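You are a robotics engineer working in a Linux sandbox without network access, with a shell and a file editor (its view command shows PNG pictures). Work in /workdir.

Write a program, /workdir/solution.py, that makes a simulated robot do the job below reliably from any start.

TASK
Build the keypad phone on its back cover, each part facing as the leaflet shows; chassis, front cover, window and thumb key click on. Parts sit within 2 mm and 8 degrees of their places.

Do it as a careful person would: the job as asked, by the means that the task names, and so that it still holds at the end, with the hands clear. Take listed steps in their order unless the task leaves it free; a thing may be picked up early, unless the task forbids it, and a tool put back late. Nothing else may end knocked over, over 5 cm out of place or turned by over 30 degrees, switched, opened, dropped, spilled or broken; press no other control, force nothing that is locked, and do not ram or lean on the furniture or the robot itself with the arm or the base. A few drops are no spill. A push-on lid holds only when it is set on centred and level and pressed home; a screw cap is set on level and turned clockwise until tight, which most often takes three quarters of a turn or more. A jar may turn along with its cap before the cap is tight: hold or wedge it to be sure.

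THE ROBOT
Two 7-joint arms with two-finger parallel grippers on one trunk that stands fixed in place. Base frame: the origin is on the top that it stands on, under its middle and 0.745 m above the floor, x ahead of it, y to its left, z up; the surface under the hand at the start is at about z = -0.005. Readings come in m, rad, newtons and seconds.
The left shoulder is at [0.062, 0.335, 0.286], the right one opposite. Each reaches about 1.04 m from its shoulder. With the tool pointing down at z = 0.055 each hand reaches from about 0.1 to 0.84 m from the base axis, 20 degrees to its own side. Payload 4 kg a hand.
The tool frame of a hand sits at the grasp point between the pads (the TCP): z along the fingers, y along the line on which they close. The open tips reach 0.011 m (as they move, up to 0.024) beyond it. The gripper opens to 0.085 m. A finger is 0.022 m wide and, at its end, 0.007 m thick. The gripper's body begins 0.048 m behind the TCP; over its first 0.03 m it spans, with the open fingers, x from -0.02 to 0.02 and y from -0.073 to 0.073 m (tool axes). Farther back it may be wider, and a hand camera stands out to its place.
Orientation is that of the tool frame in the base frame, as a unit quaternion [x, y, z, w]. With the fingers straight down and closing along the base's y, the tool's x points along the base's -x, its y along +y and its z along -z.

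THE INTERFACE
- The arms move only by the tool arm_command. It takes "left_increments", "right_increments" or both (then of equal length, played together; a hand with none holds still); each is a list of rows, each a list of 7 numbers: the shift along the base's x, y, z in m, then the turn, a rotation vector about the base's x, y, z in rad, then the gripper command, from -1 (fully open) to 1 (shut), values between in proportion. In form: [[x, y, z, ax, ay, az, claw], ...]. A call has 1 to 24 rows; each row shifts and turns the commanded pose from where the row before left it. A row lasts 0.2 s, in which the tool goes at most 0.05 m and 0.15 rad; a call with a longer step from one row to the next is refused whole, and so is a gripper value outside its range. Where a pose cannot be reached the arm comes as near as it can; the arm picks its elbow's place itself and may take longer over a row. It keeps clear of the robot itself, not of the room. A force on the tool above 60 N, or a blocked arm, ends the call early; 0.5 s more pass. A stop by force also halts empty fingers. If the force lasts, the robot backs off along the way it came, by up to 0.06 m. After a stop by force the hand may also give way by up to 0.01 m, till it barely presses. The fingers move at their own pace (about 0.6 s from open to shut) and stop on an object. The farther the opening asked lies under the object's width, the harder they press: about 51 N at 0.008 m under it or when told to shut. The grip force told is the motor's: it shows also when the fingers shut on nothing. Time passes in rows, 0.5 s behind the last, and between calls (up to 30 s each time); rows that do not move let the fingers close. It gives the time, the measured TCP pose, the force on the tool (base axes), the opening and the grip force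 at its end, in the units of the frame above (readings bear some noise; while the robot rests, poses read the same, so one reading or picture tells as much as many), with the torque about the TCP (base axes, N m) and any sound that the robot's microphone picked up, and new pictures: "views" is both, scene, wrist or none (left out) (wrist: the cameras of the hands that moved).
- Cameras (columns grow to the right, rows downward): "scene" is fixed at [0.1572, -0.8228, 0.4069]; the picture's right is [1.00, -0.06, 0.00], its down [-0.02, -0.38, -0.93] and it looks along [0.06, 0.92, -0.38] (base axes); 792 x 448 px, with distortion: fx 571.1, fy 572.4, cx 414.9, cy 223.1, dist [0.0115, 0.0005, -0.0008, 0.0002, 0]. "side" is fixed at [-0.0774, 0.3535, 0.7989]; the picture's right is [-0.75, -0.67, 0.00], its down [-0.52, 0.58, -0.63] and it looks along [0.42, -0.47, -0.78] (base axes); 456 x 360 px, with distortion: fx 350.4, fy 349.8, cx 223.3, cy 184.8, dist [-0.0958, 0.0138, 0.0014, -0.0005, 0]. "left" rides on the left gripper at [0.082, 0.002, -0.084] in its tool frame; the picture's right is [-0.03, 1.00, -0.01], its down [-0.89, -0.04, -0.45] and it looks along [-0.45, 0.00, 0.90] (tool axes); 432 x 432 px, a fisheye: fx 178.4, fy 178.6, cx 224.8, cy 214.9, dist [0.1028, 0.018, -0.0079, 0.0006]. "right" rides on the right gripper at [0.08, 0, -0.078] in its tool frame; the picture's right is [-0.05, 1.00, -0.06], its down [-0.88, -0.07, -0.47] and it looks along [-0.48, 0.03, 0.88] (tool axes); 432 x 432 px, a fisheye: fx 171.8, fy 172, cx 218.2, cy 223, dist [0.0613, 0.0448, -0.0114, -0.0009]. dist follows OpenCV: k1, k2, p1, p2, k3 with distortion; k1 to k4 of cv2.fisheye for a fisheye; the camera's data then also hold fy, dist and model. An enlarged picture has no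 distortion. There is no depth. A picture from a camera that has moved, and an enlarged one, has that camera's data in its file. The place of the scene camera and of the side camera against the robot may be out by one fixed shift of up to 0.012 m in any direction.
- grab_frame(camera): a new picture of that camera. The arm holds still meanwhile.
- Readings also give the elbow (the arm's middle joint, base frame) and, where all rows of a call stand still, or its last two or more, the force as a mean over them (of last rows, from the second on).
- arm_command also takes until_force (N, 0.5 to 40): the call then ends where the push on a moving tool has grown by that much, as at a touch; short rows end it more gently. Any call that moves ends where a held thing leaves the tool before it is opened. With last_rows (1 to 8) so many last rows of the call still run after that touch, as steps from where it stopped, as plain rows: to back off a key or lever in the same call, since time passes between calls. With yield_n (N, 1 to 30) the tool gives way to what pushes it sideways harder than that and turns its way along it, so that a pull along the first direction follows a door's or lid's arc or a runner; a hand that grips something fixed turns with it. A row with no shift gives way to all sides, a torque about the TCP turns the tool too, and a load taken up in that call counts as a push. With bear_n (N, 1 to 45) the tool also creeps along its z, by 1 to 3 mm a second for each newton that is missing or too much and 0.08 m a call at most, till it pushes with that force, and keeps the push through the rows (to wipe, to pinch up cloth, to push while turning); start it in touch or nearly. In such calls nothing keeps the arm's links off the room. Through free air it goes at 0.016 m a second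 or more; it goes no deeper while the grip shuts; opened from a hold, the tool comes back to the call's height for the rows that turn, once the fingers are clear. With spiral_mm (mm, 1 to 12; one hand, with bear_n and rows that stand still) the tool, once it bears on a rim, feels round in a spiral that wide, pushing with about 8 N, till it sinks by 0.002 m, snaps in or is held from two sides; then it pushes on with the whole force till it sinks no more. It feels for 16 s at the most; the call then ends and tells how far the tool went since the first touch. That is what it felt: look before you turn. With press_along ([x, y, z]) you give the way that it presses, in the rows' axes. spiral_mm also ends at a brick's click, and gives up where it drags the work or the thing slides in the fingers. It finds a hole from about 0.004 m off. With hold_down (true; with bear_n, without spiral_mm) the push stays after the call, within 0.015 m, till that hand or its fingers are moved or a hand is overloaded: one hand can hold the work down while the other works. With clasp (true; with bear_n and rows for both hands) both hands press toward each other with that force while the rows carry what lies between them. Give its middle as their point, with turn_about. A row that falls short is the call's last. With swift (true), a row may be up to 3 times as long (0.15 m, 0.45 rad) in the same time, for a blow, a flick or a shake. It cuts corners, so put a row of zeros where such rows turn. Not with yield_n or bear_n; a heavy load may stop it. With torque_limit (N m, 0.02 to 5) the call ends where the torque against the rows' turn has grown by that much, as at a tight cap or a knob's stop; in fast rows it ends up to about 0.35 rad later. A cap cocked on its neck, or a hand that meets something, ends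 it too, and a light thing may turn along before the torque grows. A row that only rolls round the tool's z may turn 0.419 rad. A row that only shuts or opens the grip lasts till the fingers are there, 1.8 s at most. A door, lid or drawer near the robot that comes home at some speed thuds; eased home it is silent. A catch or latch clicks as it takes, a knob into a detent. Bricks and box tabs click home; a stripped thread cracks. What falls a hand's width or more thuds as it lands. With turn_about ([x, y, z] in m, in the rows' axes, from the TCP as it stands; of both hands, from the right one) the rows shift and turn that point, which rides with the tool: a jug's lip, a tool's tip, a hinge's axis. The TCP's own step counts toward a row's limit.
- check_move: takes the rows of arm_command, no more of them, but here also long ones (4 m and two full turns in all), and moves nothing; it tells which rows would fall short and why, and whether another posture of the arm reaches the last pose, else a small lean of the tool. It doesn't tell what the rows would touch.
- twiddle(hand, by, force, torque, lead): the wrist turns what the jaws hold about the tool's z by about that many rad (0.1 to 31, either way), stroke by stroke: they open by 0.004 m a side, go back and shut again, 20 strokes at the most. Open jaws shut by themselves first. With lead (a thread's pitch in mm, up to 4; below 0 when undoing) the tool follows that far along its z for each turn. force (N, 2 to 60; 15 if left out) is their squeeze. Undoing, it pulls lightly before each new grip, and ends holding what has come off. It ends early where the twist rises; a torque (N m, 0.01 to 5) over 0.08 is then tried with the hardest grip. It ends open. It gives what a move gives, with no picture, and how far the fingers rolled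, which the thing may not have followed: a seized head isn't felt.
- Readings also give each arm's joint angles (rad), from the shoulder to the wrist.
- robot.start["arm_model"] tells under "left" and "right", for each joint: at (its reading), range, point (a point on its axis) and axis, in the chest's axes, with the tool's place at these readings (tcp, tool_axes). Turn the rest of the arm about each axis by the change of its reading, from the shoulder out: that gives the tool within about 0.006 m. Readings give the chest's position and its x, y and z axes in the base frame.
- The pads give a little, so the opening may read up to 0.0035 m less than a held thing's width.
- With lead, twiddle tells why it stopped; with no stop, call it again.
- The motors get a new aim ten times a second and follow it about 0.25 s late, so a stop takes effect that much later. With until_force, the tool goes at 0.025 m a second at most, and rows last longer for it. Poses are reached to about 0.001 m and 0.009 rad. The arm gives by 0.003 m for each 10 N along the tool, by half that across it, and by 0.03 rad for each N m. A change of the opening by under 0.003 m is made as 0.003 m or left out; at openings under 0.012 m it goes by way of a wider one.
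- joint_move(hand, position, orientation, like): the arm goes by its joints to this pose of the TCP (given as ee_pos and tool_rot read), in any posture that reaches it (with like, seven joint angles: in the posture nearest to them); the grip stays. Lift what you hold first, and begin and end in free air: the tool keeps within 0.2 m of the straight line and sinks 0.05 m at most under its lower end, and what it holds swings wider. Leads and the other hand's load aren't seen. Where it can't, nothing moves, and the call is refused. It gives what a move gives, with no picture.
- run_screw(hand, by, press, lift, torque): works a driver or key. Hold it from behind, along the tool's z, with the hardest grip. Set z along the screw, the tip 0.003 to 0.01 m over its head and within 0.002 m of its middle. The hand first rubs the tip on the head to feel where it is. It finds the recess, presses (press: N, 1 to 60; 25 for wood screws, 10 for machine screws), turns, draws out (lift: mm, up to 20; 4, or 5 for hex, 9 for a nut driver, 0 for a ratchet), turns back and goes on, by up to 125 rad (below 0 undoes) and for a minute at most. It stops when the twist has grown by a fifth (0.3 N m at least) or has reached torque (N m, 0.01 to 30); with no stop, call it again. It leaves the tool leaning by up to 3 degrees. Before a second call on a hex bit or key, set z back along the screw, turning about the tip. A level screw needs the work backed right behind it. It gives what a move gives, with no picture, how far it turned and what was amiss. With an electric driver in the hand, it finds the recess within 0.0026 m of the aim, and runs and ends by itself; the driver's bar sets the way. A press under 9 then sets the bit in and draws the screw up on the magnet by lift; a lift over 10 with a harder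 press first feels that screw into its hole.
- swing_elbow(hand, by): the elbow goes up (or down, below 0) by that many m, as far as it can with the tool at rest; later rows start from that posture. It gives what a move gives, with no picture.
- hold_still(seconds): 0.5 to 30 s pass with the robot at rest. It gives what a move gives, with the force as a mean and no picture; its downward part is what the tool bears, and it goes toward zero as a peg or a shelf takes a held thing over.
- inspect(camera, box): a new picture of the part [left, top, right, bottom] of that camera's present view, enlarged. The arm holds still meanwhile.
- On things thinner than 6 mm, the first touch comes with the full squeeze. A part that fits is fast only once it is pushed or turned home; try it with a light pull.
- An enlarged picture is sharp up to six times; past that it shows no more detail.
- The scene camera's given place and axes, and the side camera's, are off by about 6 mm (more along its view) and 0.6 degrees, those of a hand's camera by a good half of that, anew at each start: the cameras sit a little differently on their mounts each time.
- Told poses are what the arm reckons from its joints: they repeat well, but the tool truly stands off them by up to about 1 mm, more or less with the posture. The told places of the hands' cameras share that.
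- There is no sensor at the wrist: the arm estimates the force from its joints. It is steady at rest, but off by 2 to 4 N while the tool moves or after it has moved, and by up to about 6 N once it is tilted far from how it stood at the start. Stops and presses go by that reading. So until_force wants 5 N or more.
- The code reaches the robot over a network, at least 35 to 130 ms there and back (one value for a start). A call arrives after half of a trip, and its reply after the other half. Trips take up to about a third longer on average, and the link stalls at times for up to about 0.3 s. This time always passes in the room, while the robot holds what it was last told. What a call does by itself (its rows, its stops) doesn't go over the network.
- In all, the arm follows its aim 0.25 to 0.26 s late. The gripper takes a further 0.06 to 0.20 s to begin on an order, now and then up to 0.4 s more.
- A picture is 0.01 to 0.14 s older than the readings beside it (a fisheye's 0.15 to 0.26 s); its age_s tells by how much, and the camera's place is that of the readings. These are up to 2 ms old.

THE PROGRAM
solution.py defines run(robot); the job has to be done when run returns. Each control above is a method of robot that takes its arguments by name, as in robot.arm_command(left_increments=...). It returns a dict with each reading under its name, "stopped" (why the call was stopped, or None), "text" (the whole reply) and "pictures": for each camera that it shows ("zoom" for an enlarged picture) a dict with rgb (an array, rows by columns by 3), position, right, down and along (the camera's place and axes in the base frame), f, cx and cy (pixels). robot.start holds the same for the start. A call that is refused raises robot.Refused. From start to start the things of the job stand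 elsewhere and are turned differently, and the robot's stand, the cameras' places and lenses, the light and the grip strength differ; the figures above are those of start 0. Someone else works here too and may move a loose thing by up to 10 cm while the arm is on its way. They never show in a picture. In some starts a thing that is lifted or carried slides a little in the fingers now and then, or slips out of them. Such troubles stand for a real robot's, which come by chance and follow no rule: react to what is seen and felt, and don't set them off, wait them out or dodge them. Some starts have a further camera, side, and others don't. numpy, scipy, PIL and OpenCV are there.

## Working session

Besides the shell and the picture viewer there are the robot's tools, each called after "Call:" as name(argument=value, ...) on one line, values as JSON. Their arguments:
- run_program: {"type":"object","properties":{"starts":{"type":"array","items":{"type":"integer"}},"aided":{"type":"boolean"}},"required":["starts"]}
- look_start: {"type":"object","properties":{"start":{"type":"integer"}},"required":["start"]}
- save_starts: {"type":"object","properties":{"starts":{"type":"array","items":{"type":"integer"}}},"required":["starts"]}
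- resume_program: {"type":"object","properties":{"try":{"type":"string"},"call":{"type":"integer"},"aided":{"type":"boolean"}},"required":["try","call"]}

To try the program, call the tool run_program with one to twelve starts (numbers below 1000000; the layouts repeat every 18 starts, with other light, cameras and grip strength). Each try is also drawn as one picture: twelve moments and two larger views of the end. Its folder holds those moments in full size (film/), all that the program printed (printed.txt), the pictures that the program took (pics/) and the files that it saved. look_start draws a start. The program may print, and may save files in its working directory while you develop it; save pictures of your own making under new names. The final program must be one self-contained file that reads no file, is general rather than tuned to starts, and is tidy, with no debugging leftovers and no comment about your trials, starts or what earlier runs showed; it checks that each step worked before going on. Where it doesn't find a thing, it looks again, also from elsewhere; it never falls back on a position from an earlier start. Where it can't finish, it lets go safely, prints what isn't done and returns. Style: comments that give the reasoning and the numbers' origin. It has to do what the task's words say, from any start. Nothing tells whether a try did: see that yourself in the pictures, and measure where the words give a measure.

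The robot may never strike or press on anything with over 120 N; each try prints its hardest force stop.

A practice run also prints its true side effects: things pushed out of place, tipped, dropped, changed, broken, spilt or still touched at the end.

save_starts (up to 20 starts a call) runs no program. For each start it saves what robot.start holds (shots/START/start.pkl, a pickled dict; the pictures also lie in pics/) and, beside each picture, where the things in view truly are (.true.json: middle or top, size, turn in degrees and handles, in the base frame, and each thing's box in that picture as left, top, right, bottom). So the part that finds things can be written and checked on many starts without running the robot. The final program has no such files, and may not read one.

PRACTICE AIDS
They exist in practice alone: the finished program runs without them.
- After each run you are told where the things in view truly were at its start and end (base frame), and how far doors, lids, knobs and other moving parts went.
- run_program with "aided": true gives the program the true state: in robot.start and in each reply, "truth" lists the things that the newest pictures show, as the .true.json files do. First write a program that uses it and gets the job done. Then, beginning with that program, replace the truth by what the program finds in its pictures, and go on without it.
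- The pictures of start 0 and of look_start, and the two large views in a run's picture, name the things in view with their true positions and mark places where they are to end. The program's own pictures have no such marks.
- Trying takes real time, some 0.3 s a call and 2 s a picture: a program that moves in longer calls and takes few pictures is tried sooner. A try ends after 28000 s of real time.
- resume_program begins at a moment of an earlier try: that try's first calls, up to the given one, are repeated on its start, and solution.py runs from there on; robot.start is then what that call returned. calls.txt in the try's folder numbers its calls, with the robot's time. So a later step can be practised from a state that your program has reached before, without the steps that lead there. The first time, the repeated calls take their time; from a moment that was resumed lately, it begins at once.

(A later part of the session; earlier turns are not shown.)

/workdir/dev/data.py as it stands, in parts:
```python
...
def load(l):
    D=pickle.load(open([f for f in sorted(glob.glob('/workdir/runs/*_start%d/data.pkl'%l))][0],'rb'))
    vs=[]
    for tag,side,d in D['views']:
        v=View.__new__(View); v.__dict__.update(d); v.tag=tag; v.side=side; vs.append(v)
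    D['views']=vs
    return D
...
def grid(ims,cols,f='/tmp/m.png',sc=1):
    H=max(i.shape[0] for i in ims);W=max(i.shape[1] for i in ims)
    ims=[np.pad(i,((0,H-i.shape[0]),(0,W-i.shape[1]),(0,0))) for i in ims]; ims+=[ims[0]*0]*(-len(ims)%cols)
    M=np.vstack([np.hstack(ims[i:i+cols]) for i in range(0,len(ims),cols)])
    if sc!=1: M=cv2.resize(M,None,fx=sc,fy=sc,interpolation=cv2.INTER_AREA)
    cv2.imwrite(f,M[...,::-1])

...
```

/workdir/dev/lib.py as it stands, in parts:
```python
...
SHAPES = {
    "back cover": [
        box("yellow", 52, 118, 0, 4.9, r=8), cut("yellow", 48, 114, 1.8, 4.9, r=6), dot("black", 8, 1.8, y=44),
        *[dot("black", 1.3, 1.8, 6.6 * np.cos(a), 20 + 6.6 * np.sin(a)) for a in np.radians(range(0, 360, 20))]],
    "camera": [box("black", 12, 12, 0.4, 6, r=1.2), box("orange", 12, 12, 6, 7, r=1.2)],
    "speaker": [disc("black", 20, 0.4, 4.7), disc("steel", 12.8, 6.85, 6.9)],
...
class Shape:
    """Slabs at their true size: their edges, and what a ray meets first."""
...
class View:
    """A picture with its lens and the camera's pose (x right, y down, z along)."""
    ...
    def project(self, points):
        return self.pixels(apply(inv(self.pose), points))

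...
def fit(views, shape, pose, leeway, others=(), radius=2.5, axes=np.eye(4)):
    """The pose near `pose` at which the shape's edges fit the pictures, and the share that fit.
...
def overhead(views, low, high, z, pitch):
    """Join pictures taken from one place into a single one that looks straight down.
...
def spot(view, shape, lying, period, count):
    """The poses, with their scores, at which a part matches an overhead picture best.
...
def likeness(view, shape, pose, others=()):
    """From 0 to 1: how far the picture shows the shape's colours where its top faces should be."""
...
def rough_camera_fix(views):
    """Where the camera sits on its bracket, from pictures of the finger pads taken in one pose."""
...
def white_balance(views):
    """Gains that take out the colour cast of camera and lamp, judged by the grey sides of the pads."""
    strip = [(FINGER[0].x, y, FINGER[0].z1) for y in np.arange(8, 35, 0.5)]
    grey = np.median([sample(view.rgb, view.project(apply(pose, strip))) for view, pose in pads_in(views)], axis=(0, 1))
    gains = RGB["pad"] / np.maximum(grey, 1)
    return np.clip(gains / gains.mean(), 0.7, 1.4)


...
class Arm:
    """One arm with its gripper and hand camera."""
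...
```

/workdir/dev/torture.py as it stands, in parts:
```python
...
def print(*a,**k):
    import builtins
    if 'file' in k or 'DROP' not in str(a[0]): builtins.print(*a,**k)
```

Call:
run_program(starts=[1008,1010,1011,1014,1015,1016,1017,1019,1020,1021,1022,1025])

```text
start 1008: the program ran to its end; ended at 716 s after 568 calls; force stops 0; side effects: none; picture: runs/037_start1008/film.png
truly, at the start (base frame, m): phone battery middle [0.357, 0.039, 0.01], turned -106.0 degrees; loudspeaker middle [0.342, 0.109, 0.009], turned -95.0 degrees; camera module middle [0.346, 0.167, 0.009], turned -94.0 degrees; buzzer motor middle [0.29, -0.174, 0.002], turned -114.0 degrees; earpiece middle [0.304, -0.143, 0.002], turned -92.0 degrees; main board middle [0.205, -0.177, 0.008], turned -84.0 degrees; screen module middle [0.159, -0.251, 0.008], turned -90.0 degrees; keypad middle [0.257, -0.247, 0.011], turned -81.0 degrees; chassis middle [0.23, 0.051, 0.006], turned -109.0 degrees; front cover middle [0.248, 0.179, 0.004], turned -137.0 degrees; screen window middle [0.159, -0.323, 0.007], turned -104.0 degrees; thumb key middle [0.261, -0.306, 0.001], turned -5.0 degrees; keypad phone leaflet middle [0.482, -0.152, 0.12], turned -94.0 degrees; back cover middle [0.24, -0.067, 0.002], turned -94.0 degrees; green round plug middle [0.281, 0.373, 0.0], turned 176.0 degrees; blue small plug middle [0.186, 0.365, -0.001], turned 123.0 degrees
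truly, at the end (base frame, m): phone battery middle [0.214, -0.066, 0.004], turned -93.0 degrees; loudspeaker middle [0.26, -0.069, 0.004], turned -99.0 degrees; camera module middle [0.285, -0.07, 0.004], turned -94.0 degrees; buzzer motor middle [0.289, -0.058, 0.014], turned -22.0 degrees; earpiece middle [0.287, -0.081, 0.014], turned -94.0 degrees; main board middle [0.231, -0.067, 0.014], turned -94.0 degrees; screen module middle [0.255, -0.069, 0.016], turned -94.0 degrees; keypad middle [0.207, -0.065, 0.019], turned -94.0 degrees; chassis middle [0.24, -0.068, 0.011], turned -94.0 degrees; front cover middle [0.24, -0.068, 0.017], turned -94.0 degrees; screen window middle [0.255, -0.069, 0.022], turned -95.0 degrees; thumb key middle [0.218, -0.066, 0.023], turned -10.0 degrees
chassis: it has been moved
The phone is built.

start 1010: the program ran to its end; ended at 1000 s after 692 calls; force stops 0; side effects: none; picture: runs/037_start1010/film.png
truly, at the start (base frame, m): phone battery middle [0.322, 0.18, 0.003], turned -111.0 degrees; loudspeaker middle [0.379, 0.153, 0.003], turned -97.0 degrees; camera module middle [0.388, 0.23, 0.01], turned -96.0 degrees; buzzer motor middle [0.355, -0.092, 0.009], turned -96.0 degrees; earpiece middle [0.35, -0.145, 0.009], turned -96.0 degrees; main board middle [0.249, -0.093, 0.009], turned -98.0 degrees; screen module middle [0.203, -0.157, 0.008], turned -118.0 degrees; keypad middle [0.289, -0.18, 0.011], turned -93.0 degrees; chassis middle [0.254, 0.319, 0.004], turned 127.0 degrees; front cover middle [0.294, 0.095, 0.005], turned -108.0 degrees; screen window middle [0.211, -0.227, 0.007], turned -101.0 degrees; thumb key middle [0.256, -0.215, 0.002], turned -24.0 degrees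; keypad phone leaflet middle [0.521, -0.13, 0.125], turned -95.0 degrees; green round plug middle [0.338, 0.452, 0.001], turned 174.0 degrees; back cover middle [0.281, 0.013, 0.003], turned -96.0 degrees; blue small plug middle [0.283, 0.49, 0.0], turned -157.0 degrees
truly, at the end (base frame, m): phone battery middle [0.315, 0.075, 0.003], turned 85.0 degrees; loudspeaker middle [0.275, 0.1, 0.003], turned -171.0 degrees; camera module middle [0.252, 0.107, 0.003], turned -108.0 degrees; buzzer motor middle [0.355, -0.092, 0.009], turned -96.0 degrees; earpiece middle [0.35, -0.145, 0.009], turned -96.0 degrees; main board middle [0.249, -0.093, 0.009], turned -98.0 degrees; screen module middle [0.203, -0.157, 0.008], turned -118.0 degrees; keypad middle [0.289, -0.18, 0.011], turned -93.0 degrees; chassis middle [0.254, 0.319, 0.004], turned 127.0 degrees; front cover middle [0.282, 0.035, 0.009], turned -95.0 degrees; screen window middle [0.211, -0.227, 0.007], turned -101.0 degrees; thumb key middle [0.256, -0.215, 0.002], turned -24.0 degrees
speaker: it is not in its seat
battery: it is not in its seat
battery: it is not in its seat
battery: stopped in row 24 (left hand): the held thing left the tool; the commanded pose is now the measured one
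battery: it is not in its seat
battery: it is not in its seat
battery: it is not in its seat
battery: it is not in its seat
battery: the fingers stand on something
battery: the fingers stand on something
battery: the fingers closed to 30.8 mm instead of 34.8
battery: the fingers stand on something
Not fitted: battery, chassis, earpiece, buzzer, board, keypad, screen, front cover, window, thumb key

start 1011: the program ran to its end; ended at 930 s after 643 calls; force stops 0; side effects: none; picture: runs/037_start1011/film.png
truly, at the start (base frame, m): phone battery middle [0.329, 0.052, 0.013], turned -92.0 degrees; loudspeaker middle [0.322, 0.14, 0.006], turned -100.0 degrees; camera module middle [0.309, -0.259, 0.013], turned -93.0 degrees; buzzer motor middle [0.314, -0.15, 0.013], turned -93.0 degrees; earpiece middle [0.312, -0.205, 0.013], turned -93.0 degrees; main board middle [0.2, -0.146, 0.012], turned -95.0 degrees; screen module middle [0.166, -0.242, 0.011], turned -92.0 degrees; keypad middle [0.241, -0.231, 0.014], turned -93.0 degrees; chassis middle [0.204, 0.112, 0.009], turned -114.0 degrees; front cover middle [0.205, 0.221, 0.008], turned 41.0 degrees; screen window middle [0.162, -0.306, 0.011], turned -103.0 degrees; thumb key middle [0.331, 0.183, 0.012], turned -93.0 degrees; keypad phone leaflet middle [0.52, -0.02, 0.13], turned -95.0 degrees; back cover middle [0.232, -0.046, 0.006], turned -93.0 degrees
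truly, at the end (base frame, m): phone battery middle [0.207, -0.045, 0.008], turned -93.0 degrees; loudspeaker middle [0.251, -0.048, 0.008], turned -47.0 degrees; camera module middle [0.275, -0.049, 0.008], turned -93.0 degrees; buzzer motor middle [0.279, -0.036, 0.018], turned -7.0 degrees; earpiece middle [0.278, -0.058, 0.018], turned -92.0 degrees; main board middle [0.222, -0.046, 0.017], turned -93.0 degrees; screen module middle [0.246, -0.048, 0.02], turned -93.0 degrees; keypad middle [0.199, -0.045, 0.022], turned -92.0 degrees; chassis middle [0.232, -0.047, 0.014], turned -92.0 degrees; front cover middle [0.232, -0.047, 0.02], turned -92.0 degrees; screen window middle [0.247, -0.047, 0.026], turned -92.0 degrees; thumb key middle [0.21, -0.045, 0.027], turned -96.0 degrees
chassis: it has been moved
The phone is built.

start 1014: the program ran to its end; ended at 713 s after 563 calls; force stops 0; side effects: none; picture: runs/037_start1014/film.png
truly, at the start (base frame, m): phone battery middle [0.388, 0.146, 0.01], turned -92.0 degrees; loudspeaker middle [0.397, 0.23, 0.002], turned -91.0 degrees; camera module middle [0.392, 0.276, 0.009], turned -92.0 degrees; buzzer motor middle [0.37, -0.051, 0.001], turned -68.0 degrees; earpiece middle [0.369, -0.118, 0.001], turned -122.0 degrees; main board middle [0.264, -0.092, 0.008], turned -98.0 degrees; screen module middle [0.229, -0.166, 0.008], turned -99.0 degrees; keypad middle [0.3, -0.166, 0.011], turned -92.0 degrees; chassis middle [0.279, 0.17, 0.005], turned -91.0 degrees; front cover middle [0.301, 0.249, 0.004], turned -93.0 degrees; screen window middle [0.23, -0.24, 0.007], turned -107.0 degrees; thumb key middle [0.336, -0.115, 0.001], turned 70.0 degrees; keypad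 phone leaflet middle [0.581, 0.047, 0.124], turned -90.0 degrees; back cover middle [0.289, 0.031, 0.002], turned -92.0 degrees; green round plug middle [0.32, 0.472, 0.0], turned 178.0 degrees
truly, at the end (base frame, m): phone battery middle [0.263, 0.032, 0.004], turned -92.0 degrees; loudspeaker middle [0.31, 0.031, 0.004], turned -138.0 degrees; camera module middle [0.336, 0.03, 0.004], turned -92.0 degrees; buzzer motor middle [0.34, 0.043, 0.014], turned 20.0 degrees; earpiece middle [0.339, 0.02, 0.014], turned -92.0 degrees; main board middle [0.28, 0.031, 0.014], turned -92.0 degrees; screen module middle [0.305, 0.031, 0.016], turned -92.0 degrees; keypad middle [0.254, 0.033, 0.019], turned -92.0 degrees; chassis middle [0.289, 0.031, 0.011], turned -93.0 degrees; front cover middle [0.289, 0.031, 0.017], turned -92.0 degrees; screen window middle [0.305, 0.03, 0.023], turned -93.0 degrees; thumb key middle [0.266, 0.032, 0.024], turned 68.0 degrees
The phone is built.

start 1015: the program ran to its end; ended at 691 s after 539 calls; force stops 0; side effects: none; picture: runs/037_start1015/film.png
truly, at the start (base frame, m): phone battery middle [0.374, 0.14, 0.01], turned -84.0 degrees; loudspeaker middle [0.336, 0.187, 0.003], turned -86.0 degrees; camera module middle [0.367, 0.201, 0.01], turned -93.0 degrees; buzzer motor middle [0.394, -0.052, 0.009], turned -84.0 degrees; earpiece middle [0.4, -0.103, 0.009], turned -84.0 degrees; main board middle [0.305, -0.063, 0.009], turned -77.0 degrees; screen module middle [0.269, -0.146, 0.008], turned -84.0 degrees; keypad middle [0.34, -0.181, 0.004], turned -89.0 degrees; chassis middle [0.276, 0.105, 0.006], turned -75.0 degrees; front cover middle [0.266, 0.257, 0.005], turned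 152.0 degrees; screen window middle [0.283, -0.206, 0.007], turned -81.0 degrees; thumb key middle [0.364, -0.105, 0.002], turned -151.0 degrees; keypad phone leaflet middle [0.542, 0.07, 0.125], turned -85.0 degrees; back cover middle [0.302, 0.033, 0.003], turned -84.0 degrees; green round plug middle [0.266, 0.475, 0.001], turned -174.0 degrees; blue small plug middle [0.195, 0.45, 0.0], turned 167.0 degrees
truly, at the end (base frame, m): phone battery middle [0.279, 0.03, 0.005], turned -84.0 degrees; loudspeaker middle [0.321, 0.034, 0.005], turned -74.0 degrees; camera module middle [0.344, 0.037, 0.005], turned -84.0 degrees; buzzer motor middle [0.345, 0.049, 0.014], turned -165.0 degrees; earpiece middle [0.347, 0.028, 0.014], turned -83.0 degrees; main board middle [0.294, 0.032, 0.013], turned -84.0 degrees; screen module middle [0.316, 0.034, 0.016], turned -84.0 degrees; keypad middle [0.272, 0.03, 0.018], turned -84.0 degrees; chassis middle [0.302, 0.033, 0.011], turned -84.0 degrees; front cover middle [0.302, 0.033, 0.016], turned -84.0 degrees; screen window middle [0.316, 0.034, 0.021], turned -84.0 degrees; thumb key middle [0.283, 0.031, 0.022], turned -144.0 degrees
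The phone is built.

start 1016: the program ran to its end; ended at 820 s after 591 calls; force stops 0; side effects: none; picture: runs/037_start1016/film.png
truly, at the start (base frame, m): phone battery middle [0.447, 0.085, 0.006], turned -88.0 degrees; loudspeaker middle [0.426, 0.162, 0.003], turned -77.0 degrees; camera module middle [0.443, 0.215, 0.006], turned -95.0 degrees; buzzer motor middle [0.397, -0.091, -0.002], turned -87.0 degrees; earpiece middle [0.378, -0.162, -0.002], turned -66.0 degrees; main board middle [0.286, -0.149, 0.005], turned -87.0 degrees; screen module middle [0.254, -0.217, 0.004], turned -95.0 degrees; keypad middle [0.33, -0.223, 0.007], turned -85.0 degrees; chassis middle [0.328, 0.103, 0.002], turned -91.0 degrees; front cover middle [0.287, 0.233, 0.001], turned -44.0 degrees; screen window middle [0.246, -0.306, 0.004], turned -94.0 degrees; thumb key middle [0.402, -0.259, 0.005], turned -95.0 degrees; keypad phone leaflet middle [0.616, -0.085, 0.122], turned -94.0 degrees; back cover middle [0.328, -0.027, -0.001], turned -95.0 degrees; green round plug middle [0.379, 0.412, -0.004], turned 175.0 degrees; blue small plug middle [0.331, 0.395, -0.005], turned -175.0 degrees
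truly, at the end (base frame, m): phone battery middle [0.302, -0.026, 0.001], turned -95.0 degrees; loudspeaker middle [0.349, -0.03, 0.001], turned -39.0 degrees; camera module middle [0.375, -0.032, 0.001], turned -95.0 degrees; buzzer motor middle [0.379, -0.018, 0.011], turned 3.0 degrees; earpiece middle [0.377, -0.042, 0.011], turned -96.0 degrees; main board middle [0.318, -0.027, 0.01], turned -95.0 degrees; screen module middle [0.344, -0.03, 0.013], turned -95.0 degrees; keypad middle [0.293, -0.025, 0.016], turned -95.0 degrees; chassis middle [0.328, -0.028, 0.007], turned -95.0 degrees; front cover middle [0.328, -0.028, 0.014], turned -95.0 degrees; screen window middle [0.344, -0.029, 0.019], turned -96.0 degrees; thumb key middle [0.305, -0.026, 0.02], turned -100.0 degrees
The phone is built.

start 1017: the program ran to its end; ended at 1165 s after 867 calls; force stops 0; side effects: none; picture: runs/037_start1017/film.png
truly, at the start (base frame, m): phone battery middle [0.417, 0.017, 0.013], turned -78.0 degrees; loudspeaker middle [0.362, 0.13, 0.005], turned -66.0 degrees; camera module middle [0.4, 0.143, 0.013], turned -87.0 degrees; buzzer motor middle [0.374, -0.234, 0.005], turned -84.0 degrees; earpiece middle [0.408, -0.204, 0.006], turned -68.0 degrees; main board middle [0.303, -0.214, 0.012], turned -86.0 degrees; screen module middle [0.28, -0.292, 0.011], turned -92.0 degrees; keypad middle [0.359, -0.284, 0.014], turned -87.0 degrees; chassis middle [0.301, 0.06, 0.009], turned -94.0 degrees; front cover middle [0.284, 0.248, 0.003], turned -80.0 degrees; screen window middle [0.273, -0.365, 0.01], turned -90.0 degrees; thumb key middle [0.406, -0.301, 0.004], turned 107.0 degrees; keypad phone leaflet middle [0.57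, -0.104, 0.121], turned -85.0 degrees; back cover middle [0.325, -0.1, 0.006], turned -87.0 degrees; green round plug middle [0.311, 0.342, 0.003], turned -177.0 degrees; blue small plug middle [0.261, 0.361, 0.002], turned 128.0 degrees
truly, at the end (base frame, m): phone battery middle [0.299, -0.102, 0.008], turned -87.0 degrees; loudspeaker middle [0.345, -0.1, 0.007], turned -63.0 degrees; camera module middle [0.369, -0.098, 0.007], turned -87.0 degrees; buzzer motor middle [0.372, -0.085, 0.017], turned -164.0 degrees; earpiece middle [0.372, -0.108, 0.017], turned -88.0 degrees; main board middle [0.316, -0.101, 0.017], turned -88.0 degrees; screen module middle [0.34, -0.101, 0.019], turned -88.0 degrees; keypad middle [0.292, -0.103, 0.022], turned -88.0 degrees; chassis middle [0.325, -0.1, 0.014], turned -88.0 degrees; front cover middle [0.325, -0.1, 0.02], turned -87.0 degrees; screen window middle [0.34, -0.1, 0.025], turned -89.0 degrees; thumb key middle [0.303, -0.102, 0.026], turned 125.0 degrees
board: stopped in row 4 (right hand): the held thing left the tool; the commanded pose is now the measured one
The phone is built.

start 1019: the program ran to its end; ended at 726 s after 552 calls; force stops 0; side effects: none; picture: runs/037_start1019/film.png
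truly, at the start (base frame, m): phone battery middle [0.423, 0.14, 0.007], turned -94.0 degrees; loudspeaker middle [0.423, 0.238, -0.001], turned -82.0 degrees; camera module middle [0.431, 0.275, 0.006], turned -95.0 degrees; buzzer motor middle [0.345, -0.031, -0.002], turned -94.0 degrees; earpiece middle [0.373, -0.058, -0.002], turned -85.0 degrees; main board middle [0.299, -0.08, 0.005], turned -95.0 degrees; screen module middle [0.244, -0.234, 0.005], turned -74.0 degrees; keypad middle [0.317, -0.167, 0.007], turned -82.0 degrees; chassis middle [0.312, 0.156, 0.002], turned -94.0 degrees; front cover middle [0.337, 0.267, 0.001], turned -106.0 degrees; screen window middle [0.24, -0.151, 0.004], turned -103.0 degrees; thumb key middle [0.37, -0.181, -0.002], turned -127.0 degrees; keypad phone leaflet middle [0.56, -0.034, 0.122], turned -99.0 degrees; back cover middle [0.318, 0.038, -0.001], turned -95.0 degrees; green round plug middle [0.368, 0.478, -0.003], turned 175.0 degrees; blue small plug middle [0.305, 0.509, -0.005], turned -175.0 degrees
truly, at the end (base frame, m): phone battery middle [0.293, 0.041, 0.001], turned -95.0 degrees; loudspeaker middle [0.339, 0.037, 0.001], turned -23.0 degrees; camera module middle [0.364, 0.035, 0.001], turned -95.0 degrees; buzzer motor middle [0.368, 0.048, 0.011], turned -8.0 degrees; earpiece middle [0.366, 0.025, 0.011], turned -95.0 degrees; main board middle [0.309, 0.039, 0.011], turned -95.0 degrees; screen module middle [0.334, 0.037, 0.013], turned -95.0 degrees; keypad middle [0.284, 0.042, 0.016], turned -95.0 degrees; chassis middle [0.318, 0.039, 0.008], turned -95.0 degrees; front cover middle [0.318, 0.039, 0.014], turned -95.0 degrees; screen window middle [0.334, 0.037, 0.019], turned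 -96.0 degrees; thumb key middle [0.296, 0.041, 0.02], turned -132.0 degrees
The phone is built.

start 1020: the program ran to its end; ended at 843 s after 606 calls; force stops 0; side effects: none; picture: runs/037_start1020/film.png
truly, at the start (base frame, m): phone battery middle [0.173, 0.164, 0.005], turned -44.0 degrees; loudspeaker middle [0.138, 0.197, -0.002], turned -33.0 degrees; camera module middle [0.074, 0.252, 0.005], turned -46.0 degrees; buzzer motor middle [0.272, 0.035, -0.002], turned -60.0 degrees; earpiece middle [0.298, 0.007, -0.002], turned -46.0 degrees; main board middle [0.254, -0.073, 0.004], turned -59.0 degrees; screen module middle [0.277, -0.138, 0.003], turned -43.0 degrees; keypad middle [0.329, -0.102, 0.006], turned -46.0 degrees; chassis middle [0.029, 0.183, 0.001], turned -35.0 degrees; front cover middle [0.1, 0.087, 0.0], turned -52.0 degrees; screen window middle [0.312, -0.212, 0.003], turned -48.0 degrees; thumb key middle [0.368, -0.035, -0.003], turned 70.0 degrees; keypad phone leaflet middle [0.409, 0.177, 0.132], turned -44.0 degrees; back cover middle [0.176, 0.019, -0.002], turned -46.0 degrees
truly, at the end (base frame, m): phone battery middle [0.159, 0.002, 0.0], turned -46.0 degrees; loudspeaker middle [0.191, 0.034, 0.0], turned 9.0 degrees; camera module middle [0.209, 0.05, 0.0], turned -46.0 degrees; buzzer motor middle [0.202, 0.062, 0.01], turned -145.0 degrees; earpiece middle [0.217, 0.046, 0.01], turned -45.0 degrees; main board middle [0.17, 0.014, 0.009], turned -46.0 degrees; screen module middle [0.188, 0.03, 0.012], turned -46.0 degrees; keypad middle [0.153, -0.003, 0.014], turned -46.0 degrees; chassis middle [0.177, 0.02, 0.007], turned -46.0 degrees; front cover middle [0.177,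 0.02, 0.012], turned -46.0 degrees; screen window middle [0.188, 0.03, 0.018], turned -46.0 degrees; thumb key middle [0.161, 0.005, 0.019], turned 114.0 degrees
The phone is built.

start 1021: the program ran to its end; ended at 770 s after 604 calls; force stops 0; side effects: none; picture: runs/037_start1021/film.png
truly, at the start (base frame, m): phone battery middle [0.293, 0.098, 0.011], turned -91.0 degrees; loudspeaker middle [0.175, 0.18, 0.004], turned -67.0 degrees; camera module middle [0.314, 0.233, 0.011], turned -96.0 degrees; buzzer motor middle [0.264, -0.064, 0.003], turned -110.0 degrees; earpiece middle [0.253, -0.181, 0.003], turned -71.0 degrees; main board middle [0.159, -0.105, 0.01], turned -90.0 degrees; screen module middle [0.132, -0.25, 0.01], turned -93.0 degrees; keypad middle [0.209, -0.176, 0.012], turned -103.0 degrees; chassis middle [0.213, 0.309, 0.006], turned 146.0 degrees; front cover middle [0.176, 0.088, 0.006], turned -103.0 degrees; screen window middle [0.14, -0.177, 0.009], turned -88.0 degrees; thumb key middle [0.257, -0.252, 0.003], turned 4.0 degrees; keypad phone leaflet middle [0.476, 0.02, 0.119], turned -90.0 degrees; back cover middle [0.203, 0.005, 0.004], turned -96.0 degrees
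truly, at the end (base frame, m): phone battery middle [0.177, 0.008, 0.006], turned -97.0 degrees; loudspeaker middle [0.222, 0.002, 0.006], turned -76.0 degrees; camera module middle [0.246, -0.001, 0.006], turned -97.0 degrees; buzzer motor middle [0.251, 0.012, 0.016], turned -32.0 degrees; earpiece middle [0.248, -0.01, 0.016], turned -96.0 degrees; main board middle [0.193, 0.006, 0.015], turned -96.0 degrees; screen module middle [0.217, 0.003, 0.018], turned -96.0 degrees; keypad middle [0.169, 0.009, 0.02], turned -97.0 degrees; chassis middle [0.202, 0.005, 0.012], turned -96.0 degrees; front cover middle [0.202, 0.005, 0.018], turned -97.0 degrees; screen window middle [0.217, 0.003, 0.024], turned -97.0 degrees; thumb key middle [0.18, 0.008, 0.025], turned -3.0 degrees
The phone is built.

start 1022: the program ran to its end; ended at 791 s after 581 calls; force stops 0; side effects: none; picture: runs/037_start1022/film.png
truly, at the start (base frame, m): phone battery middle [0.364, 0.088, 0.014], turned -95.0 degrees; loudspeaker middle [0.366, 0.174, 0.007], turned -82.0 degrees; camera module middle [0.366, 0.206, 0.014], turned -89.0 degrees; buzzer motor middle [0.372, -0.126, 0.014], turned -89.0 degrees; earpiece middle [0.373, -0.181, 0.014], turned -89.0 degrees; main board middle [0.256, -0.14, 0.013], turned -79.0 degrees; screen module middle [0.24, -0.22, 0.013], turned -101.0 degrees; keypad middle [0.308, -0.192, 0.014], turned -94.0 degrees; chassis middle [0.237, 0.228, 0.011], turned 83.0 degrees; front cover middle [0.281, 0.112, 0.009], turned 178.0 degrees; screen window middle [0.248, -0.281, 0.012], turned -91.0 degrees; thumb key middle [0.3, -0.271, 0.006], turned -87.0 degrees; keypad phone leaflet middle [0.533, 0.047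, 0.13], turned -87.0 degrees; back cover middle [0.283, -0.028, 0.008], turned -89.0 degrees; green round plug middle [0.288, 0.415, 0.005], turned -179.0 degrees; blue small plug middle [0.242, 0.398, 0.004], turned -131.0 degrees
truly, at the end (base frame, m): phone battery middle [0.259, -0.028, 0.009], turned -90.0 degrees; loudspeaker middle [0.303, -0.028, 0.009], turned -34.0 degrees; camera module middle [0.327, -0.028, 0.009], turned -90.0 degrees; buzzer motor middle [0.33, -0.015, 0.019], turned -174.0 degrees; earpiece middle [0.33, -0.037, 0.019], turned -90.0 degrees; main board middle [0.275, -0.028, 0.018], turned -90.0 degrees; screen module middle [0.298, -0.028, 0.021], turned -90.0 degrees; keypad middle [0.251, -0.028, 0.023], turned -90.0 degrees; chassis middle [0.283, -0.028, 0.015], turned -90.0 degrees; front cover middle [0.283, -0.028, 0.021], turned -90.0 degrees; screen window middle [0.298, -0.028, 0.027], turned -90.0 degrees; thumb key middle [0.262, -0.028, 0.028], turned -86.0 degrees
The phone is built.

start 1025: the program ran to its end; ended at 783 s after 602 calls; force stops 0; side effects: none; picture: runs/037_start1025/film.png
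truly, at the start (base frame, m): phone battery middle [0.354, 0.13, 0.01], turned -86.0 degrees; loudspeaker middle [0.337, 0.181, 0.003], turned -91.0 degrees; camera module middle [0.331, -0.118, 0.01], turned -94.0 degrees; buzzer motor middle [0.354, 0.253, 0.01], turned -94.0 degrees; earpiece middle [0.334, -0.066, 0.01], turned -82.0 degrees; main board middle [0.233, -0.059, 0.009], turned -83.0 degrees; screen module middle [0.195, -0.13, 0.009], turned -92.0 degrees; keypad middle [0.323, -0.16, 0.01], turned -89.0 degrees; chassis middle [0.24, 0.298, 0.006], turned -57.0 degrees; front cover middle [0.258, 0.15, 0.005], turned 132.0 degrees; screen window middle [0.194, -0.203, 0.008], turned -96.0 degrees; thumb key middle [0.273, -0.221, 0.002], turned 103.0 degrees; keypad phone leaflet middle [0.535, 0.007, 0.125], turned -92.0 degrees; wiring chart middle [0.605, 0.709, 0.218], turned -95.0 degrees; back cover middle [0.256, 0.035, 0.004], turned -94.0 degrees; green round plug middle [0.295, 0.476, 0.002], turned 176.0 degrees
truly, at the end (base frame, m): phone battery middle [0.232, 0.036, 0.005], turned -94.0 degrees; loudspeaker middle [0.274, 0.033, 0.005], turned -127.0 degrees; camera module middle [0.297, 0.031, 0.005], turned -94.0 degrees; buzzer motor middle [0.301, 0.044, 0.014], turned 174.0 degrees; earpiece middle [0.3, 0.023, 0.014], turned -93.0 degrees; main board middle [0.247, 0.035, 0.014], turned -93.0 degrees; screen module middle [0.27, 0.033, 0.016], turned -93.0 degrees; keypad middle [0.224, 0.036, 0.019], turned -94.0 degrees; chassis middle [0.256, 0.034, 0.011], turned -93.0 degrees; front cover middle [0.256, 0.034, 0.017], turned -94.0 degrees; screen window middle [0.27, 0.034, 0.022], turned -94.0 degrees; thumb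 key middle [0.235, 0.035, 0.023], turned 100.0 degrees
The phone is built.
```

View /workdir/runs/037_start1010/film.png

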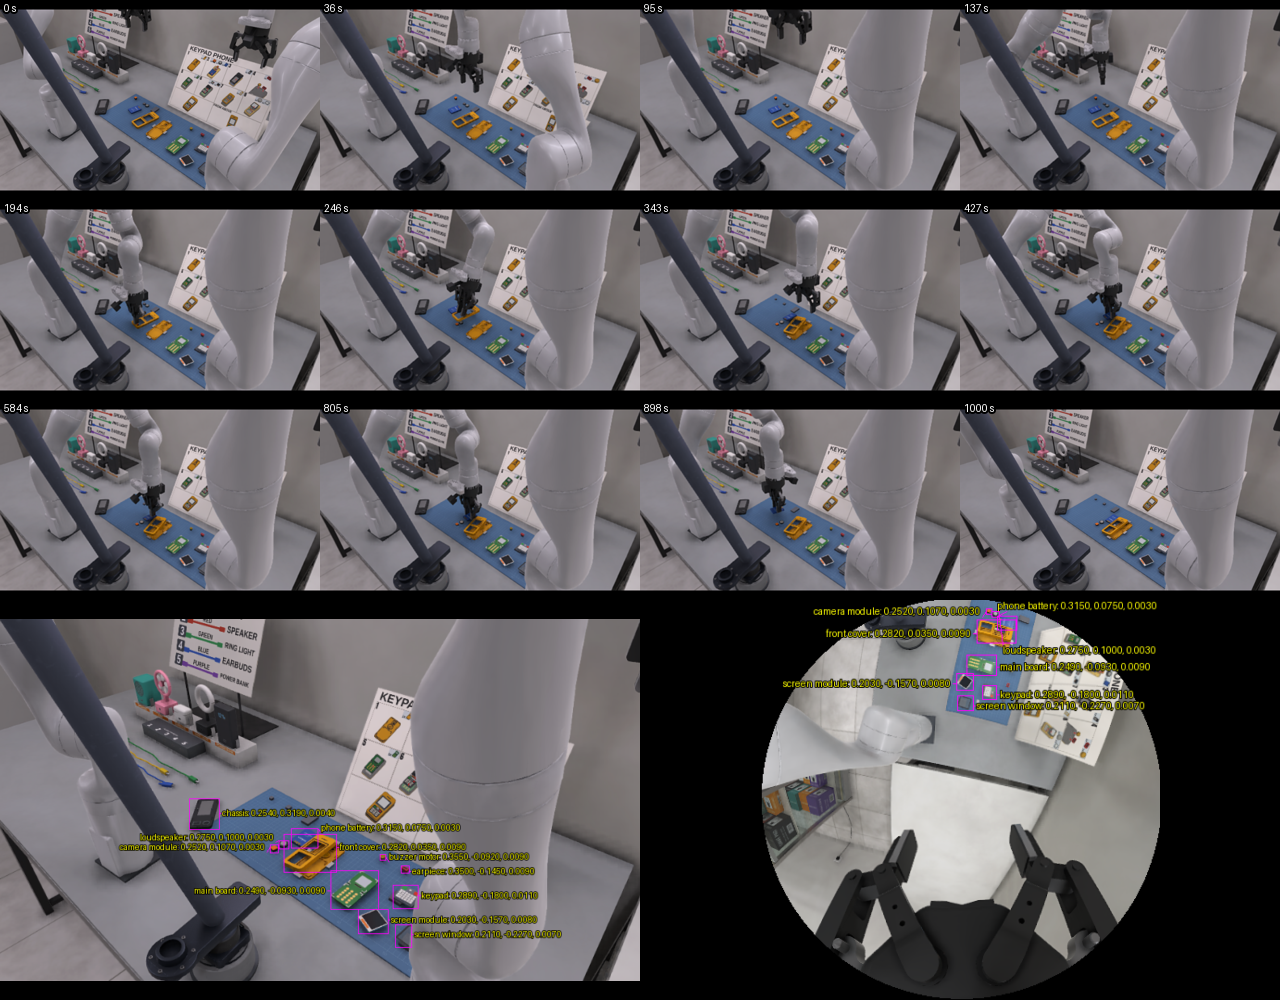

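```bash
cd /workdir; ls runs/037_start1010/pics | wc -l; ls runs/037_start1010/pics | head -6; head -c 900 runs/037_start1010/pics/$(ls runs/037_start1010/pics | grep json | sed -n 8p); echo; cut -c1-130 runs/037_start1010/calls.txt | sed -n '1,16p;44,60p'; cat dev/mkbench.py; cat dev/top1.py
```

```text
292
000_left.json
000_left.png
000_right.json
000_right.png
000_scene.json
000_scene.png
{"position": [0.2163, -0.0585, 0.4549], "right": [0.0628, 0.998, -0.0064], "down": [0.8933, -0.0533, 0.4462], "along": [0.445, -0.0338, -0.8949], "f": 861.1, "cx": -196.8, "cy": -74.0, "age_s": 0.246}
1 0.1 s check_move
2 1.3 s arm_command
3 4.8 s joint_move
4 4.9 s check_move
5 5.9 s arm_command
6 9.9 s joint_move
7 10.7 s joint_move
8 11.5 s joint_move
9 15.2 s joint_move
10 17.4 s arm_command
11 17.5 s inspect
12 17.6 s inspect
13 19.4 s arm_command
14 19.6 s inspect
15 19.7 s inspect
16 19.9 s check_move
44 38.3 s check_move
45 43.7 s arm_command
46 46.0 s arm_command
47 46.1 s inspect
48 48.1 s swing_elbow
49 48.2 s check_move
50 53.6 s arm_command
51 56.0 s arm_command
52 56.0 s inspect
53 86.1 s check_move
54 88.3 s arm_command
55 91.0 s joint_move
56 94.8 s joint_move
57 96.6 s arm_command
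58 96.7 s inspect
59 96.8 s inspect
60 98.8 s arm_command
from data import *
from cast import side_of
import json
NAMES={'phone battery':'battery','loudspeaker':'speaker','camera module':'camera','buzzer motor':'buzzer','main board':'board','screen module':'screen','screen window':'window'}
B={}
TR={l:{n:(1000*np.array(t['centre']),t['yaw'],t['tilt']) for n,t in load(l)['truth'].items() if n in PARTS} for l in range(18)}
for l in range(18):
    D=calibrated(l)
    for s in('left','right'):
        g=white_balance([v for v in D['views'] if v.tag=='finger' and v.side==s])
        for v in D['views']:
            if v.side==s and v.tag=='tile': v.rgb=balanced(v.rgb,g)
    B['c%d'%l]=dict(maps=maps(D),scale=D['scale'],truth=TR[l],phone=D['cover']['right'])
for d in sorted(glob.glob('/workdir/runs/0*/meta.pkl')):
    r=d.split('/')[-2]
    if int(r[:3])<17: continue
    R=Run(r); st=int(r.split('start')[1]); 
    if not R.phones or len(R.files)<30: continue
    T=[R.view(j) for j in range(4,22)]
    if not hasattr(T[0],'gains'):
        g=white_balance([R.view(j) for j in range(4)])
        for v in T: v.rgb=balanced(v.rgb,g)
    ph=B['c%d'%(st%18)]['phone']
    B[str(st)]=dict(maps=[overhead(vs,(-60,145*sg-345),(570,145*sg+345),ph[2,3]+9,1.) for sg,vs in((1,T[:9]),(-1,T[9:]))],scale=R.scale,truth=TR[st%18],phone=ph,bounds=R.mat_bounds)
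for b in B.values():
    for m in b['maps']: m.spots=m.spots.astype(np.float32)
import os; os.makedirs('/tmp/bench',exist_ok=True)
for k,b in B.items(): pickle.dump(b,open('/tmp/bench/%s.pkl'%k,'wb'))
print(len(B),list(B))
ims=[]
for k,b in B.items():
    m=b['maps'][0]; c=m.project(b['truth']['battery'][0]); ims.append(label(cv2.resize(cv2.getRectSubPix(m.rgb,(90,70),tuple(map(float,c))),None,fx=1.5,fy=1.5),k))
grid(ims,11)
from data import *
from multiprocessing import Pool
import types
def one(f):
    b=pickle.load(open(f,'rb')); B=Bench.__new__(Bench); lib.note=lambda *a:None
    class A: posts=np.array([(62,335),(62,-335),(0,0)])
    B.arm=A; p=b['phone']; B.phones={A:p}; B.scale=b['scale']; B.shapes={n:Shape(s,B.scale) for n,s in SHAPES.items()}; B.seated=['back cover']; B.guesses={}
    B.axes=placed(turn(z=wrap(heading(p)+np.pi/2,np.pi)),p[:3,3]); beside=apply(p,[(x,y,0) for x in(-42,-36,36,42) for y in range(-60,61,6)])
    B.mat_colours={A:np.median([sample(v.rgb,v.project(beside)) for v in b['maps']],axis=(0,1))}; B.mat_bounds=np.array([(-100,-260),(120,260)])
    B.read_maps(b['maps']); out={}
    for n,g in B.guesses.items():
        d=[norm((apply(q,B.shapes[n].middle)-b['truth'][n][0])[:2])<10 for s,q in g]
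        out[n]=(max([s for (s,q),x in zip(g,d) if x]+[0]),max([s for (s,q),x in zip(g,d) if not x]+[0]))
    return out
F=[f for f in sorted(glob.glob('/tmp/bench/*.pkl')) if '/c' not in f]; cv2.setNumThreads(1)
with Pool(2) as P: O=P.map(one,F,1)
for n in O[0]:
    r=np.array([o[n] for o in O]); k=np.argsort(r[:,0]/(r[:,1]+.01))[:4]
    print('%-12s'%n,'median %d/%d'%tuple(100*np.median(r,0)),'worst',' '.join('%s:%d/%d'%(F[i][11:-4],*100*r[i]) for i in k))
```

Call:
save_starts(starts=[1010])

```text
shots/1010: start.pkl, pics/000_scene.true.json, pics/000_right.true.json, pics/000_left.true.json, pics/000_side.true.json
```

```bash
cd /workdir; ls runs/037_start1010/pics | sed -n '7,14p'; cat dev/data.py; ls /tmp/bench | wc -l; cat dev/py
```

```text
000_side.json
000_side.png
014_zoom.json
014_zoom.png
015_zoom.json
015_zoom.png
017_zoom.json
017_zoom.png
import sys,glob,pickle; sys.path.insert(0,'/workdir/dev')
from lib import *
import lib
def load(l):
    D=pickle.load(open([f for f in sorted(glob.glob('/workdir/runs/*_start%d/data.pkl'%l))][0],'rb'))
    vs=[]
    for tag,side,d in D['views']:
        v=View.__new__(View); v.__dict__.update(d); v.tag=tag; v.side=side; vs.append(v)
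    D['views']=vs
    return D
def tpose(t):
    c=1000*np.array(t['centre']); c[2]=1000*t['foot_top_z'][0] if t['tilt']<2 else c[2]-500*t['size'][2]
    return shift(*c)@turn(z=np.radians(t['yaw']))
def grid(ims,cols,f='/tmp/m.png',sc=1):
    H=max(i.shape[0] for i in ims);W=max(i.shape[1] for i in ims)
    ims=[np.pad(i,((0,H-i.shape[0]),(0,W-i.shape[1]),(0,0))) for i in ims]; ims+=[ims[0]*0]*(-len(ims)%cols)
    M=np.vstack([np.hstack(ims[i:i+cols]) for i in range(0,len(ims),cols)])
    if sc!=1: M=cv2.resize(M,None,fx=sc,fy=sc,interpolation=cv2.INTER_AREA)
    cv2.imwrite(f,M[...,::-1])

def draw(v,things,others=(),k=1,crop=None,txt=None):
    im=cv2.resize(v.rgb,None,fx=k,fy=k,interpolation=cv2.INTER_CUBIC); allp=[]
    for sh,po in things:
        e=Edges(v,sh,po,[t for t in things if t[1] is not po]+list(others))
        for p,t in zip((e.pixels+.5)*k-.5,e.trust): cv2.circle(im,(int(round(p[0]*8)),int(round(p[1]*8))),5,(255,0,255) if t==1 else (0,255,0),-1,cv2.LINE_AA,3); allp.append(p)
    if crop and allp:
        allp=np.array(allp); c=(allp.min(0)+allp.max(0))/2; h=np.ptp(allp,axis=0).max()*.58+4
        im=cv2.resize(cv2.getRectSubPix(im,(int(2*h),int(2*h)),tuple(c.tolist())),(crop,crop),interpolation=cv2.INTER_AREA)
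    elif crop: im=cv2.resize(im,(crop,crop))
    if txt: cv2.putText(im,txt,(2,12),0,.42,(255,255,255))
    return im
def load5(i):
    d=pickle.load(open(glob.glob('/workdir/runs/005_start0/%03d_*.pkl'%i)[0],'rb')); x=np.load('/workdir/runs/005_start0/he.npy')
    v=View(d); v.pose=v.told@nudge(np.r_[x[:3]*1000,x[3:6]]); v.gap=d['gap']*1000
    v.tool=shift(*d['tcp']*1000); v.tool[:3,:3]=d['R']; v.truth=d['truth']; return v
def report(v):
    o='   %.1f '%v.gap
    for sh,p in hand_things(v)[:2]:
        if not v.covers(v.project(apply(p,sh.middle))): continue
        e=Edges(v,sh,p).search(.6); loc=inv(v.pose)@p; P=e.points
        for name,m,ax in(('strip',(P[:,2]>10.5)&(abs(P[:,0]-1.6)<.01),0),('out',(P[:,2]>9.5)&(P[:,0]>6.49),0),('heel',(P[:,2]>9.5)&(P[:,1]>37.2)&(P[:,0]>1.6),1)):
            J=e.travel(loc@shift(*1e-3*np.eye(3)[ax]))/1e-3
            o+=' %s %5.2f'%(name,np.median(e.offsets[m,0]/J[m])) if m.any() else ' %s  -   '%name
        o+=' |'
    print(o)
def loadrun(r):
    D=pickle.load(open(glob.glob('/workdir/runs/%s/data.pkl'%r)[0],'rb')); vs=[]
    for tag,side,d in D['views']:
        v=View.__new__(View); v.__dict__.update(d); v.tag=tag; v.side=side; vs.append(v)
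    D['views']=vs
    return D
def label(im,t):
    im=np.ascontiguousarray(im).copy(); cv2.putText(im,t,(2,14),0,.5,(0,0,0),3); cv2.putText(im,t,(2,14),0,.5,(255,255,255)); return im
def calibrated(l):
    D=load(l); K=pickle.load(open('/workdir/dev/calib.pkl','rb'))
    for v in D['views']: v.pose=v.told@K[l,v.side][0]
    D['cover']={s:K[l,s][1] for s in('left','right')}; D['scale']=(K[l,'left'][2]+K[l,'right'][2])/2
    return D
def maps(D,pitch=1.):
    out=[]
    for s in('left','right'):
        V=[v for v in D['views'] if v.tag=='tile' and v.side==s]
        out.append(overhead(V,(-50,-140 if s=='left' else -460),(540,460 if s=='left' else 140),D['cover'][s][2,3]+9,pitch))
    return out
lib.note=print; lib.six=six=lambda p: np.round(np.r_[p[:3,3],np.degrees(rotvec(p))],1); lib.tag=lambda *a:''
np.set_printoptions(precision=2,suppress=True,linewidth=200)
class Run:
    def __init__(s,r):
        s.dir=sorted(glob.glob('/workdir/runs/%s'%r))[-1]; s.__dict__.update(pickle.load(open(s.dir+'/meta.pkl','rb'))); s.files=sorted(glob.glob(s.dir+'/pics/*_zoom.png'),key=lambda f:int(f.split('/')[-1].split('_')[0]))
    def view(s,i):
        v=View.__new__(View); v.__dict__.update(s.views[i]); v.rgb=balanced(np.ascontiguousarray(cv2.imread(s.files[i])[...,::-1]),getattr(v,'gains',(1,1,1))); return v
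    def tag(s,k):
        n,I,p=s.tags[k]; return n,[s.view(i) for i in I],(Shape(SHAPES[n],s.scale) if isinstance(n,str) else assembly(list(n),s.scale)),p
    def show(s,k,crop=None):
        n,V,sh,p=s.tag(k); return [draw(v,[(sh,p)] if p is not None else [],k=2 if crop else 1,crop=crop,txt='#%d %s'%(k,n if isinstance(n,str) else n[-1])) for v in V]
51
#!/bin/bash
PYTHONPATH=$PYTHONPATH:/workdir/dev exec python3 "$@"
```

```bash
cd /workdir && cat dev/src/*.py > dev/lib.py && cat >> dev/data.py <<'EOF'
def replay(r,side='right',first=0,n=26):
    """Views of a run of the stripped build (needs shots/START/start.pkl): arm, views."""
    import json,types
    rob=types.SimpleNamespace(start=pickle.load(open('/workdir/shots/%s/start.pkl'%r.split('start')[1],'rb'))); a=Arm(rob,side)
    F=sorted(glob.glob('/workdir/runs/%s/pics/*_zoom.png'%r),key=lambda f:int(f.split('/')[-1].split('_')[0]))[first:first+n]
    def view(i,gap): a.gap=gap; return View(dict(json.load(open(F[i][:-3]+'json')),rgb=np.ascontiguousarray(cv2.imread(F[i])[...,::-1])),a)
    a.finger_views=[view(i,(30,30,80,80)[i]) for i in range(4)]; a.camera_fix=rough_camera_fix(a.finger_views); a.gains=white_balance(a.finger_views)
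    return a,[view(i,80) for i in range(4,len(F))]
EOF
cat > /tmp/r.py <<'EOF'
from data import *
a,V=replay('037_start1010'); print(a.gains,six(a.camera_fix))
M=[overhead(vs,(-60,145*sg-345),(570,145*sg+345),9,1.) for sg,vs in((1,V[:9]),(-1,V[9:18]))]
ims=[]
for m in M:
    for n in('back cover','front cover'):
        sh=Shape(SHAPES[n])
        for s,p in spot(m,sh,np.eye(4),360,3):
            q,share=fit([m],sh,p,[2,2,5,.03,.03,.08],radius=3); print(n,'%.2f %.2f %.2f'%(s,share,likeness(m,sh,q)),six(q))
    print(); c=m.project([285,50,9]); ims.append(cv2.resize(cv2.getRectSubPix(m.rgb,(216,216),tuple(map(float,c))),None,fx=2,fy=2))
grid(ims+[V[18].rgb],3)
EOF
dev/py /tmp/r.py
```

```text
[0.96 1.04 1.  ] [ 3.5  0.  -0.6  0.   0.   0. ]
back cover 0.59 0.34 0.57 [280.7  10.4  -6.1   0.1   1.5 -96.1]
back cover 0.52 0.42 0.71 [294.6  92.4  -7.9   1.3   0.5  72.6]
back cover 0.34 0.15 0.65 [253.1  16.8   3.    1.1  -1.1  83.6]
front cover 0.53 0.63 0.52 [ 294.5   92.2  -13.    -1.     1.4 -107.5]
front cover 0.35 0.22 0.38 [281.5  11.6  -7.5   1.6  -0.4  84. ]
front cover 0.28 0.21 0.18 [ 245.3  108.8   -6.5   -0.     0.3 -107.4]

back cover 0.59 0.28 0.52 [281.7   9.8   1.5  -1.7  -1.8 -95.8]
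back cover 0.49 0.34 0.68 [291.1  93.1   2.1   0.   -1.4  72.3]
back cover 0.33 0.16 0.68 [252.6  13.    1.1  -1.3   1.1  84.3]
front cover 0.51 0.59 0.44 [ 293.5   97.7   -9.3    0.4   -2.8 -108.7]
front cover 0.33 0.22 0.40 [277.6   9.2  -0.9  -2.    2.   84.3]
front cover 0.27 0.23 0.38 [253.2  71.5  -2.4  -1.1   1.7 162.8]
```

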